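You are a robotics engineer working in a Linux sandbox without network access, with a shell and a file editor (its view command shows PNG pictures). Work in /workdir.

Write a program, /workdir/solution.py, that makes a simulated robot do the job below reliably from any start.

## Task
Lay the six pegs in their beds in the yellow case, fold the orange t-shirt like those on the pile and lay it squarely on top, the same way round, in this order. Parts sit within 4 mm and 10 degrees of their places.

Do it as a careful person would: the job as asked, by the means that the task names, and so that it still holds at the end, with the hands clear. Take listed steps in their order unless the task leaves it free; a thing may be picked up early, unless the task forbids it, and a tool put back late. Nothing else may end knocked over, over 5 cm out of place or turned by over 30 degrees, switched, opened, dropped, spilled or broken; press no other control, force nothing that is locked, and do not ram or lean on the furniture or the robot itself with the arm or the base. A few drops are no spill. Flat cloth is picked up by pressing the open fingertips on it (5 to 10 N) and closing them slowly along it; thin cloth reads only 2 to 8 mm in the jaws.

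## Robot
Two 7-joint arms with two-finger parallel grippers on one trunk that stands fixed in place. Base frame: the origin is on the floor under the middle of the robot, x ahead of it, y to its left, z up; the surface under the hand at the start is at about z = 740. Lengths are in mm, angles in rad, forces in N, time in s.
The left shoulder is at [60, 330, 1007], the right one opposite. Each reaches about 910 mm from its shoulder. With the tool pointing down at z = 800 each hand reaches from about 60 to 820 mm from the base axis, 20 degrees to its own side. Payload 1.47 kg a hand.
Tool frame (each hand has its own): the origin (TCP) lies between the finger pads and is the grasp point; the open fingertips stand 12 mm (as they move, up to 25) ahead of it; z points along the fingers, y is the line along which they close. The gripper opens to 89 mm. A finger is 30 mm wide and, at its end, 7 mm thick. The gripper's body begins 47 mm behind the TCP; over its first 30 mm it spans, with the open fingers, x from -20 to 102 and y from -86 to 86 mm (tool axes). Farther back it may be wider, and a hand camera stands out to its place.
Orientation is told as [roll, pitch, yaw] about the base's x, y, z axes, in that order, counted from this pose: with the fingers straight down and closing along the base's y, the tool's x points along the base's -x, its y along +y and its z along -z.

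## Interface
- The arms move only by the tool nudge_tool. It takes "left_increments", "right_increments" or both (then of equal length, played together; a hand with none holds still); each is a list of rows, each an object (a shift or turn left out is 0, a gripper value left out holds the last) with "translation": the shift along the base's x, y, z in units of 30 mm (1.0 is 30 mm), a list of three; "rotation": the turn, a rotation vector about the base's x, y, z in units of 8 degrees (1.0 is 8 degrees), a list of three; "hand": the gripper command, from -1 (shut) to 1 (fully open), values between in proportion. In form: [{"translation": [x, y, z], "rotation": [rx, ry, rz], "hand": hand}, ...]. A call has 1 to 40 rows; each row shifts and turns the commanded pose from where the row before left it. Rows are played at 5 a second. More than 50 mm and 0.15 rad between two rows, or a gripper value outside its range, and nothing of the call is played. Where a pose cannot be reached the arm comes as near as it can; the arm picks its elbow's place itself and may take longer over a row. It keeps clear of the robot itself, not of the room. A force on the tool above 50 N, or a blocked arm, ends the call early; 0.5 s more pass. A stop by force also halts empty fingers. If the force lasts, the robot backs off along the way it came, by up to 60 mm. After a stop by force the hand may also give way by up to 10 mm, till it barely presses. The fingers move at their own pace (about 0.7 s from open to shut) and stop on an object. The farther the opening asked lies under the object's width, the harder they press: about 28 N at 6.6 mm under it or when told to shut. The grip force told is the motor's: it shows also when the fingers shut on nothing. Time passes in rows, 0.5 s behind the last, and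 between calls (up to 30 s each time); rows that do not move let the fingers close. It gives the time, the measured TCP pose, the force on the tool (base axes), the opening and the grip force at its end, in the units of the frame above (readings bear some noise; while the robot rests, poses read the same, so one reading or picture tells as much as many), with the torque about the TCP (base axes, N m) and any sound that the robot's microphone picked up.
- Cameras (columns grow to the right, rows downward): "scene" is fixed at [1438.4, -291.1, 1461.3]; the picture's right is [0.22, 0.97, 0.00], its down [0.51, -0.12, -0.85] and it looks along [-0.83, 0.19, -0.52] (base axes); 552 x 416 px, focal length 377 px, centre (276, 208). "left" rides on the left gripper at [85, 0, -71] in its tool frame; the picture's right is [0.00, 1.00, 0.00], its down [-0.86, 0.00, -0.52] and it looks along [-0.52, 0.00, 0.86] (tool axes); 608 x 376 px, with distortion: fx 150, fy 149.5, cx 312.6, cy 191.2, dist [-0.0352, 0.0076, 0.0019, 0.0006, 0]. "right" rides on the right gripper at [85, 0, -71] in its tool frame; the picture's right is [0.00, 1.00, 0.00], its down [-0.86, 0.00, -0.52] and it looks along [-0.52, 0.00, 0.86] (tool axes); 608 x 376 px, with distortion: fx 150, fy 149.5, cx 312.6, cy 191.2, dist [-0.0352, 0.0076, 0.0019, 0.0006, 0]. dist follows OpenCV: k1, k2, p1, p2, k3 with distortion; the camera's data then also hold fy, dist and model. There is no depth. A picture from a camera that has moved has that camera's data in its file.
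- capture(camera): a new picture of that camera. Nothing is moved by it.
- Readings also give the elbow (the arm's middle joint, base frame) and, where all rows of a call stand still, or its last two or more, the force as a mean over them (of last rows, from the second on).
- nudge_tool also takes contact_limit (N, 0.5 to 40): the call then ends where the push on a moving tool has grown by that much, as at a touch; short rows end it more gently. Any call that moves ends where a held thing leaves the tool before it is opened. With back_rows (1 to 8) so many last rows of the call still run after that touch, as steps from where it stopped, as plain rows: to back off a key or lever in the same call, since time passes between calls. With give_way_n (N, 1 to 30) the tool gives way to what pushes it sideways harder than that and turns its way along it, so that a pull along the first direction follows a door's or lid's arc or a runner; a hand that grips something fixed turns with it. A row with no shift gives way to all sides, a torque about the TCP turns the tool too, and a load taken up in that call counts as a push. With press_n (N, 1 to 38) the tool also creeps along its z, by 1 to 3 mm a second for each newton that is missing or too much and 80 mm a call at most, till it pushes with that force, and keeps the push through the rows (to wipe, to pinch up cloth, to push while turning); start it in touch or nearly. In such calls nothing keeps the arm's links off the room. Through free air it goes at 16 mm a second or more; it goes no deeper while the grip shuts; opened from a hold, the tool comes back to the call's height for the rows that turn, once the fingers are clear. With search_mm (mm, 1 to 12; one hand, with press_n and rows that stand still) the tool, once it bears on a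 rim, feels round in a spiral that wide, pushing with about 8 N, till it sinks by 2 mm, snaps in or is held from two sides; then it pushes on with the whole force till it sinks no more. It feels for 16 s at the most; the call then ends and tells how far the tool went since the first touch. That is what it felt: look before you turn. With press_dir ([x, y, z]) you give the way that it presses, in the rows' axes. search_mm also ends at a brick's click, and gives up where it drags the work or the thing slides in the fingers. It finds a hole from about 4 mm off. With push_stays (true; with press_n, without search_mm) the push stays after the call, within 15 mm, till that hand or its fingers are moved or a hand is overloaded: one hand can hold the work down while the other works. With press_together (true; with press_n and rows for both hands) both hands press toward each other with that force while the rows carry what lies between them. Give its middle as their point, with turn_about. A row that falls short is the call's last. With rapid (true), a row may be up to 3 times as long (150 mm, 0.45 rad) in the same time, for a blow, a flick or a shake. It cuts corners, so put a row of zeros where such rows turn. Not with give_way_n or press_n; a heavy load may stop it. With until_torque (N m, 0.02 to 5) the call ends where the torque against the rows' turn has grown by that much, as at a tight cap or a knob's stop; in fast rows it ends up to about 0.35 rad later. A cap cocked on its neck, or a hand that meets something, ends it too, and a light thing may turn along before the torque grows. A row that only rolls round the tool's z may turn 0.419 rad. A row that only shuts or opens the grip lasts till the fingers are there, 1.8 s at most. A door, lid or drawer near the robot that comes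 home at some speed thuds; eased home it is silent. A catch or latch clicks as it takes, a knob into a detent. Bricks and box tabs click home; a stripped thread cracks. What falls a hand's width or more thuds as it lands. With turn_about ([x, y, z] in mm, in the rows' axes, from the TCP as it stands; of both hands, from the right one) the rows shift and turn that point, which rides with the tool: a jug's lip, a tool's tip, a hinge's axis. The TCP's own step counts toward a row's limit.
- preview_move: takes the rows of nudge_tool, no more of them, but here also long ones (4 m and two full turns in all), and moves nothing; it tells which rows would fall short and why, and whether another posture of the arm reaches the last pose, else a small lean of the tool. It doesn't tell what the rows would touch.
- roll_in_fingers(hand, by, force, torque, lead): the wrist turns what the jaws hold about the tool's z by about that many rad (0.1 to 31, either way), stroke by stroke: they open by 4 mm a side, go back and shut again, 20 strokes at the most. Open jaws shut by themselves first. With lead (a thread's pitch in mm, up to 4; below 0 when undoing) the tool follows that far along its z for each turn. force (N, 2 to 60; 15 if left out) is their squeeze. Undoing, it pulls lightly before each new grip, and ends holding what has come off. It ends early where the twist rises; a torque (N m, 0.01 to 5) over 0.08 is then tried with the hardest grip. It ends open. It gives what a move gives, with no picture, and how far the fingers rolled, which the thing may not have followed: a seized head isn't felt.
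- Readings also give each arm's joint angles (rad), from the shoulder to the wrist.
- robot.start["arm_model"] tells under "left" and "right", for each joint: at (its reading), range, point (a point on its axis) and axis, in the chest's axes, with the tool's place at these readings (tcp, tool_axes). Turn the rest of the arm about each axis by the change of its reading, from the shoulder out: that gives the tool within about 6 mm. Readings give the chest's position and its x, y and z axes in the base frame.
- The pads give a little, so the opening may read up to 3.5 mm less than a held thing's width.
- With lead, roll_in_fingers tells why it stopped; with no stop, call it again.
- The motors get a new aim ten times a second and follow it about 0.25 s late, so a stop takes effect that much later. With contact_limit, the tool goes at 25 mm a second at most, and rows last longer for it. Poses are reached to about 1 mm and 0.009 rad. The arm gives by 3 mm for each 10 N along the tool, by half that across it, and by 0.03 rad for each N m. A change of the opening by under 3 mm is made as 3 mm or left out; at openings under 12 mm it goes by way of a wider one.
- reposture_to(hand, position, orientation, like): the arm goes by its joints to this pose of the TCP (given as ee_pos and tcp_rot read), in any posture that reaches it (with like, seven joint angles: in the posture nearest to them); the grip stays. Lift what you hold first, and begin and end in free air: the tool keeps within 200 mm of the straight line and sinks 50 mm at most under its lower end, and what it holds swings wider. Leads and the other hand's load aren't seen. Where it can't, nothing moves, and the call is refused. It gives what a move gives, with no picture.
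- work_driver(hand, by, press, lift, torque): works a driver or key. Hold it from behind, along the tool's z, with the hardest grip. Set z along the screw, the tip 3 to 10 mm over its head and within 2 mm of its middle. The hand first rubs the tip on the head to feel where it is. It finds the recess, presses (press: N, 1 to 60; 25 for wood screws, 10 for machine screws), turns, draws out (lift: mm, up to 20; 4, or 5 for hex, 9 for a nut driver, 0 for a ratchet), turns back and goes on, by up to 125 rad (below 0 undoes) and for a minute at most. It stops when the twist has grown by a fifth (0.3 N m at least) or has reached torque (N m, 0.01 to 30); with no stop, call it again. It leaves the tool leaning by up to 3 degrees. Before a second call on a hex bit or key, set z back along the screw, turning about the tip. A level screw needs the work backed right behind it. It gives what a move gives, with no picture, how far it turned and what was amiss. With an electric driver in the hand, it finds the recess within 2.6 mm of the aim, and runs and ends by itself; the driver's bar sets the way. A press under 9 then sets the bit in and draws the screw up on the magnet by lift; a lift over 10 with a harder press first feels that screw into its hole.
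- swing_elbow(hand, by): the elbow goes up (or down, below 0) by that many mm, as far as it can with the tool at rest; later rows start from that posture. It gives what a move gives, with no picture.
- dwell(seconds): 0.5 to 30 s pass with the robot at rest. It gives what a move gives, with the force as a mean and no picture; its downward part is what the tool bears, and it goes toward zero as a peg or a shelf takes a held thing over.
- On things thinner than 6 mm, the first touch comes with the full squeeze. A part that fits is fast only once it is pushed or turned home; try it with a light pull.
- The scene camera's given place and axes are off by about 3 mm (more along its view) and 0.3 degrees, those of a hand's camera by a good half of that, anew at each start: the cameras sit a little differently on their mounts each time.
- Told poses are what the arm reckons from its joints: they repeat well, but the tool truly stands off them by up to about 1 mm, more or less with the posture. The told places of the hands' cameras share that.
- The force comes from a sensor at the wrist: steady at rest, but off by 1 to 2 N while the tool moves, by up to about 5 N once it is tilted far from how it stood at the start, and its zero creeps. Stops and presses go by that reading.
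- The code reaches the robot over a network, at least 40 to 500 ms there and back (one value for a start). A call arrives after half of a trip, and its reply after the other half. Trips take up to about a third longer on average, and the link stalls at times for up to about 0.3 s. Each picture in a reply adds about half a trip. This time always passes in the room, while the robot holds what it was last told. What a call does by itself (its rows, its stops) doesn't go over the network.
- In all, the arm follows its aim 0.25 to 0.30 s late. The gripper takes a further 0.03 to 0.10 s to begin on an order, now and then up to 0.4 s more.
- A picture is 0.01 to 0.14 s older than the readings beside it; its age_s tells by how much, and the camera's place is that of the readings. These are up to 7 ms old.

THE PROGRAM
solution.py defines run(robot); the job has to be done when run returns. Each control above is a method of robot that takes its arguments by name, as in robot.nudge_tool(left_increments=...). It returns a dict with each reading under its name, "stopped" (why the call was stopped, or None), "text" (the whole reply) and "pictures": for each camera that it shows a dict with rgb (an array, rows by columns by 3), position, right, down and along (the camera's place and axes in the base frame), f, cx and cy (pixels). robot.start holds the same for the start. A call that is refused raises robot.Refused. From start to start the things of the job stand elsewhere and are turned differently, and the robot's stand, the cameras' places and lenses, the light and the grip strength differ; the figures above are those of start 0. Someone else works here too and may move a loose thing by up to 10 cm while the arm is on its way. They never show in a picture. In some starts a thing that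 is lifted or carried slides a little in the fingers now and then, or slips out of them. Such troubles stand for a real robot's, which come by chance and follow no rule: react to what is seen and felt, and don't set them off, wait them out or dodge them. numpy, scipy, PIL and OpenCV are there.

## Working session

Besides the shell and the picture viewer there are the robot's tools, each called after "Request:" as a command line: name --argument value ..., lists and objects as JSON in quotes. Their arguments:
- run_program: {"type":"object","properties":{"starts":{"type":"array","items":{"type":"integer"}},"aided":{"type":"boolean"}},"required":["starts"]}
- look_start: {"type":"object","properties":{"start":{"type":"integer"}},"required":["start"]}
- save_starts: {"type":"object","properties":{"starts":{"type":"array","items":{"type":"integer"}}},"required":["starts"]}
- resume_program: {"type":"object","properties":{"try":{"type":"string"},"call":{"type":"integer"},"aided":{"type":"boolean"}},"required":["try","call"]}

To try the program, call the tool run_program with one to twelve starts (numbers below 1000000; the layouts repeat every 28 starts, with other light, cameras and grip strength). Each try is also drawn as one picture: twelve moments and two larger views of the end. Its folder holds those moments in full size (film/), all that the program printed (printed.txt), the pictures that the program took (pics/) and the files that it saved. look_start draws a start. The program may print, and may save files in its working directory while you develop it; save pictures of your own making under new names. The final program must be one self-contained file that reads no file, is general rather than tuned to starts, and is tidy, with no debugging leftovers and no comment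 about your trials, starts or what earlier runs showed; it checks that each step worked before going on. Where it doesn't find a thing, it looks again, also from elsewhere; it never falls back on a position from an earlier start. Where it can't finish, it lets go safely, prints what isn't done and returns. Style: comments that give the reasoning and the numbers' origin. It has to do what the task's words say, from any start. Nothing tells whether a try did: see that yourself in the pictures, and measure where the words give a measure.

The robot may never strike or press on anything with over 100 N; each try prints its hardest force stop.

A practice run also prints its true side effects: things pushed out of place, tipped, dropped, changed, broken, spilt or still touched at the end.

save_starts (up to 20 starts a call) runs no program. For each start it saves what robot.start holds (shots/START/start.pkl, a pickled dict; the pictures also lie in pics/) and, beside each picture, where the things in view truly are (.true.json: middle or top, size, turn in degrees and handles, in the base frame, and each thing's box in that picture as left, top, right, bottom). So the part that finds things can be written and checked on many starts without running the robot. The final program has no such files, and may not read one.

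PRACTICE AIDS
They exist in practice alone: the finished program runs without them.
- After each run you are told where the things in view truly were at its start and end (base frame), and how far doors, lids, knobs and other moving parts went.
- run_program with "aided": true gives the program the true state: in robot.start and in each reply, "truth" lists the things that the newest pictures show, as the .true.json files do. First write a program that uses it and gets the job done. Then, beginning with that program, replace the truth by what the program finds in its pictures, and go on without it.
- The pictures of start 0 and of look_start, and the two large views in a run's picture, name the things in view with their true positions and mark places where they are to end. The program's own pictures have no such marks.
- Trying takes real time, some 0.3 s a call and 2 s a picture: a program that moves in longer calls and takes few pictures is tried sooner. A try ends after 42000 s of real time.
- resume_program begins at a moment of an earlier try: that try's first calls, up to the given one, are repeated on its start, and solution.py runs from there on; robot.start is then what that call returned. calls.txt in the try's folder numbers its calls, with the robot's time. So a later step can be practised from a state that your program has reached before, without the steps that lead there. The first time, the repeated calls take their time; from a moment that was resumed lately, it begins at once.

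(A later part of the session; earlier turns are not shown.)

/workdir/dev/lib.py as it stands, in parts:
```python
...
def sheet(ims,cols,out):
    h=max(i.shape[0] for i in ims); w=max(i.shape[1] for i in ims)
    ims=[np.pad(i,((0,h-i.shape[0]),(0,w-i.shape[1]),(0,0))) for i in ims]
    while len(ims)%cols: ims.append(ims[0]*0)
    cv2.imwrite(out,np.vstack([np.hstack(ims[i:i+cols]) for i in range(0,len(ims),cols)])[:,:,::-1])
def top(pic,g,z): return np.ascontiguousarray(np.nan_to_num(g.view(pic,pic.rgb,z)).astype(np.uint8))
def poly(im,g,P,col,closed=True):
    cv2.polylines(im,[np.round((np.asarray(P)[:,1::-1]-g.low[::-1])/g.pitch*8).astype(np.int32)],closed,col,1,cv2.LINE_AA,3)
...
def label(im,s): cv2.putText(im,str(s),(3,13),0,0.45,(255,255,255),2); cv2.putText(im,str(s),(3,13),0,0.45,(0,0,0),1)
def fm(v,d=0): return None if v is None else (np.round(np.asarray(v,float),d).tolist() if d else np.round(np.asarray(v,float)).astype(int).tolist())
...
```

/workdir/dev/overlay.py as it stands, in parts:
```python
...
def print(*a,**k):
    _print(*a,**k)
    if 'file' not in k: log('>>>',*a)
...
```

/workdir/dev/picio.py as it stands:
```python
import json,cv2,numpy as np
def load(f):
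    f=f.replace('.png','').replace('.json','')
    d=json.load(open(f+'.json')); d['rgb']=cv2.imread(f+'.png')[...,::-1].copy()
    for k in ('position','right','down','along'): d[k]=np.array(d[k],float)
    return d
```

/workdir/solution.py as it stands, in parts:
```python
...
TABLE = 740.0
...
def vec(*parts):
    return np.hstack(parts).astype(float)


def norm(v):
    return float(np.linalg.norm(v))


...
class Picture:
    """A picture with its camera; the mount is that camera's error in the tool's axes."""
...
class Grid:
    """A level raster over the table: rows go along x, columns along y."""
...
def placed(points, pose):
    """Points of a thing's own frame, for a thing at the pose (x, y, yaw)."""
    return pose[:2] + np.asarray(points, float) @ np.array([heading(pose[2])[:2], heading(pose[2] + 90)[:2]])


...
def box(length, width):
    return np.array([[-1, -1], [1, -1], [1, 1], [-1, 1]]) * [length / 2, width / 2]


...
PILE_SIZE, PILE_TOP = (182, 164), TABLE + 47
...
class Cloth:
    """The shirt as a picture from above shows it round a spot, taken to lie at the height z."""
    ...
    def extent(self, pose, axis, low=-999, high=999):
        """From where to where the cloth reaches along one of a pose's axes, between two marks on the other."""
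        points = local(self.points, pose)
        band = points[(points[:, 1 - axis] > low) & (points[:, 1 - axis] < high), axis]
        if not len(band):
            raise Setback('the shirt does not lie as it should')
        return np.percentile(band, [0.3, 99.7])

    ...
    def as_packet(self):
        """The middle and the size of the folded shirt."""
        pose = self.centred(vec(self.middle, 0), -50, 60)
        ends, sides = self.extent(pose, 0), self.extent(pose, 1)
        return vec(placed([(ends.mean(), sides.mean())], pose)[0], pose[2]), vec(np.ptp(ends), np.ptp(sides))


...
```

View /workdir/tmp/a.png

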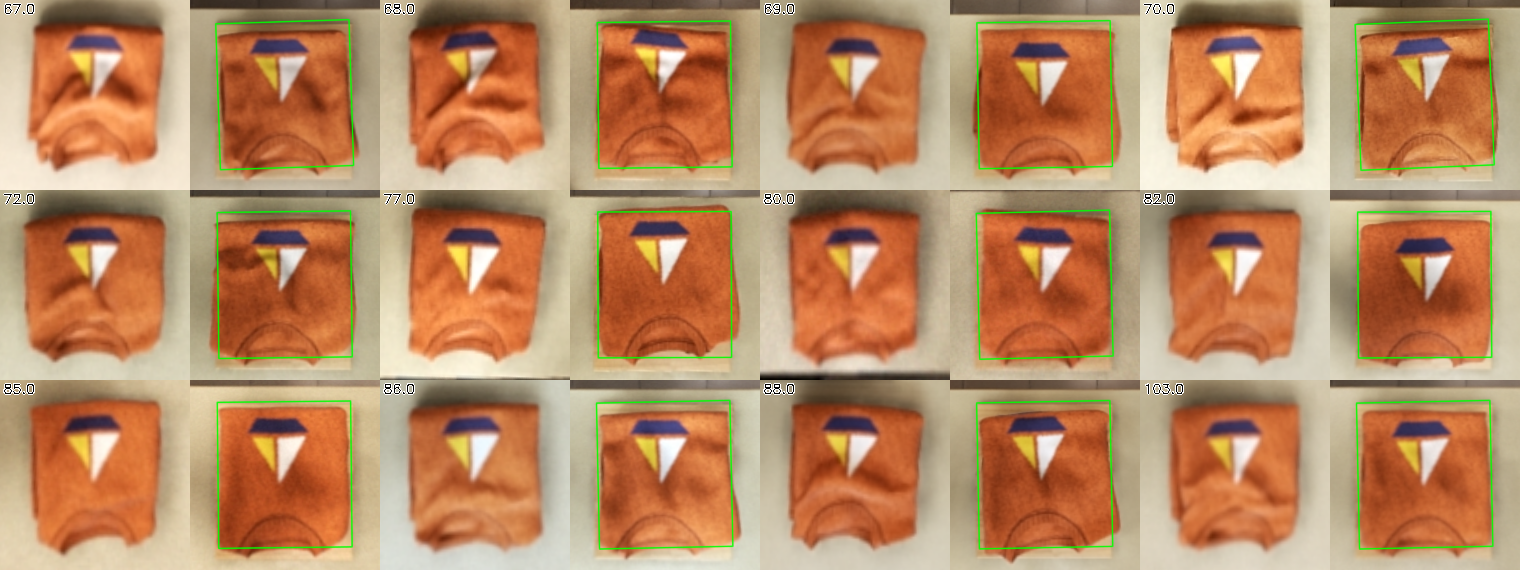

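View /workdir/tmp/b.png

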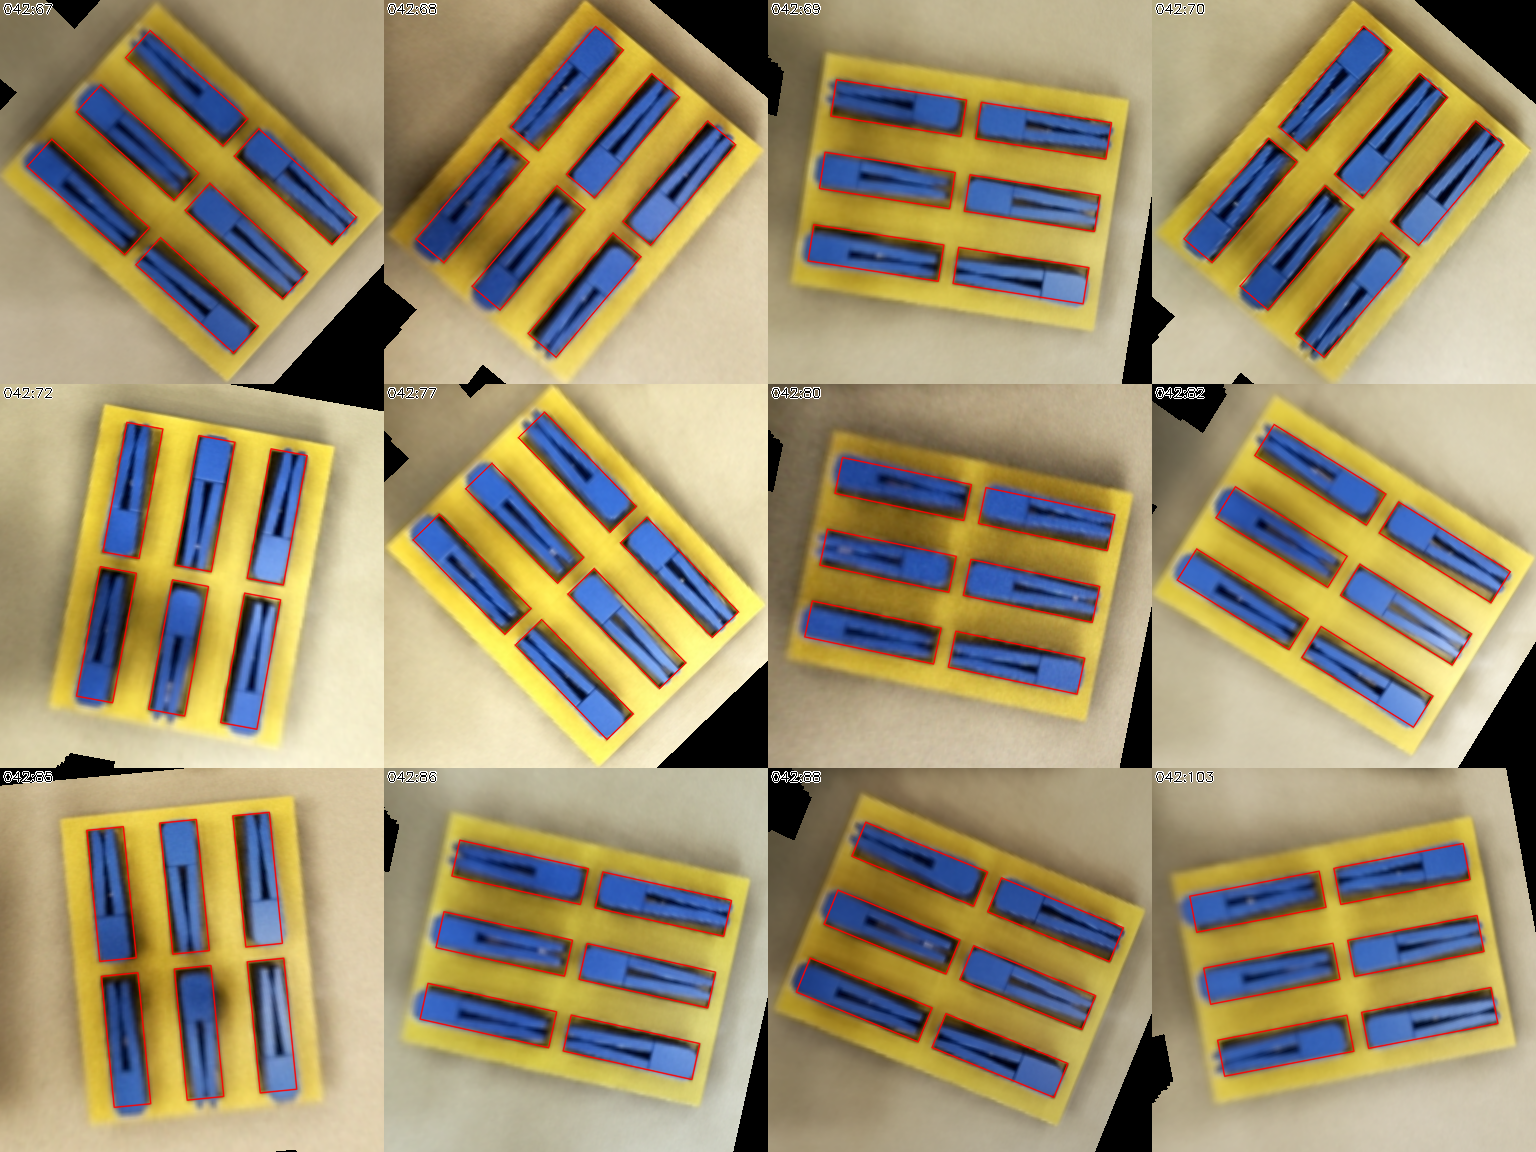

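```bash
cd /workdir; python3 - <<'PY'
exec(open('/workdir/dev/lib.py').read()); exec(open('/workdir/dev/picio.py').read())
BLUE={67:(704,-431,1),68:(695,-572,-3),69:(714,-415,1),70:(702,-430,4),72:(695,-435,-3),77:(693,-606,3),80:(688,-596,1),82:(653,-402,-2),85:(702,-380,4),86:(716,-409,6),88:(656,-488,-2),103:(705,-424,4)}
ims=[]
for s,b in BLUE.items():
    b=vec(b); fs=sorted(glob.glob(f'runs/042_start{s}/pics/*_right.json'),key=lambda f:int(f.split('/')[-1].split('_')[0]))
    f=[f for f in fs if abs(json.load(open(f))['position'][2]-TABLE-370)<14 and norm(vec(json.load(open(f))['position'][:2])-b[:2])<60][-1]
    pic=Picture(load(f),89); cl=Cloth(pic,b,PILE_TOP+14); pose,size=cl.as_packet()
    print(s,f[-14:-11],'size',fm(size),'turn',fm(pose[2]-b[2]),'edge misses',fm(cl.extent(b,0)-[-99.5,99.5]),fm(cl.extent(b,1)-[-90,90]))
    g=Grid(b[:2]-140,b[:2]+140,1.1); im=top(pic,g,PILE_TOP+14); poly(im,g,placed(box(199,180),b),(0,255,0)); im=np.ascontiguousarray(im[::-1,::-1]); label(im,s); ims.append(im)
sheet(ims,6,'tmp/a.png')
PY
for s in 80 103; do cat runs/042_start$s/printed.txt; done; cmp solution.py runs/042_start103/solution.py && echo identical
```

```text
67 340 size [189, 174] turn 3 edge misses [-2, -12] [-3, -7]
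68 341 size [189, 179] turn 1 edge misses [7, -5] [5, 4]
69 334 size [191, 190] turn 0 edge misses [-1, -10] [-3, 7]
70 334 size [191, 182] turn 1 edge misses [0, -7] [-1, 1]
72 353 size [188, 189] turn -1 edge misses [1, -10] [1, 11]
77 329 size [196, 183] turn 3 edge misses [4, 5] [-6, -2]
80 345 size [204, 176] turn 0 edge misses [-1, 3] [5, 1]
82 331 size [192, 178] turn -1 edge misses [-3, -10] [7, 6]
85 341 size [194, 173] turn 1 edge misses [-4, -9] [8, 1]
86 337 size [184, 180] turn 5 edge misses [1, -13] [-3, -3]
88 329 size [188, 179] turn 4 edge misses [-7, -11] [-6, -5]
103 348 size [188, 172] turn 0 edge misses [-1, -12] [5, -3]
Trying again: the peg is not in the fingers
Done.
Trying again: the fingers came down on something beside the peg
Done.
identical
```

View /workdir/tmp/a.png

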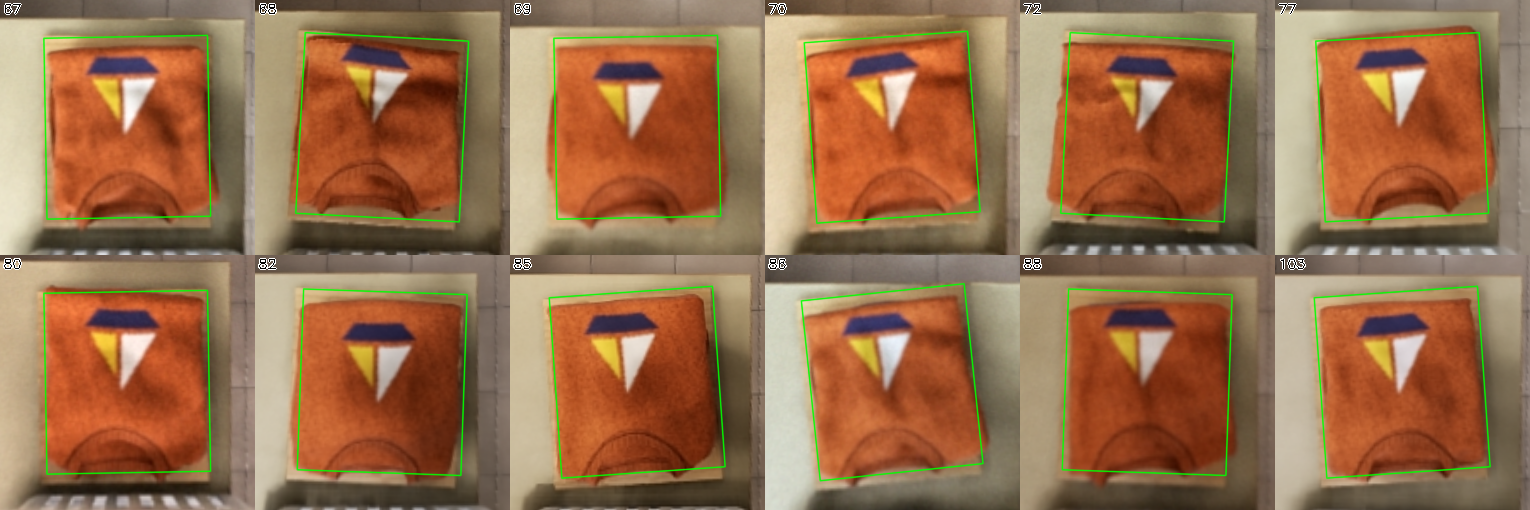

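```bash
cd /workdir && cmp solution.py dev/final_v3.py && echo same_as_final_v3 && python3 -m py_compile solution.py && echo compiles && wc -l solution.py && grep -nE "open\(|pickle|truth|np\.load|imread|imwrite|\.save\(|TODO|DEBUG|start [0-9]" solution.py; ls; ls -dt */* 2>/dev/null | head -20
```

```text
same_as_final_v3
compiles
1487 solution.py
__pycache__
dev
log.txt
pics
runs
shots
solution.py
start0
tmp
__pycache__/solution.cpython-313.pyc
tmp/a.png
tmp/b.png
runs/042_start86
runs/042_start85
runs/042_start72
runs/042_start77
runs/042_start80
runs/042_start88
runs/042_start70
runs/042_start103
runs/042_start82
runs/042_start67
runs/042_start68
runs/042_start69
dev/src_042
dev/final_v3.py
runs/041_start76
dev/casecmp.py
dev/casefit.py
```

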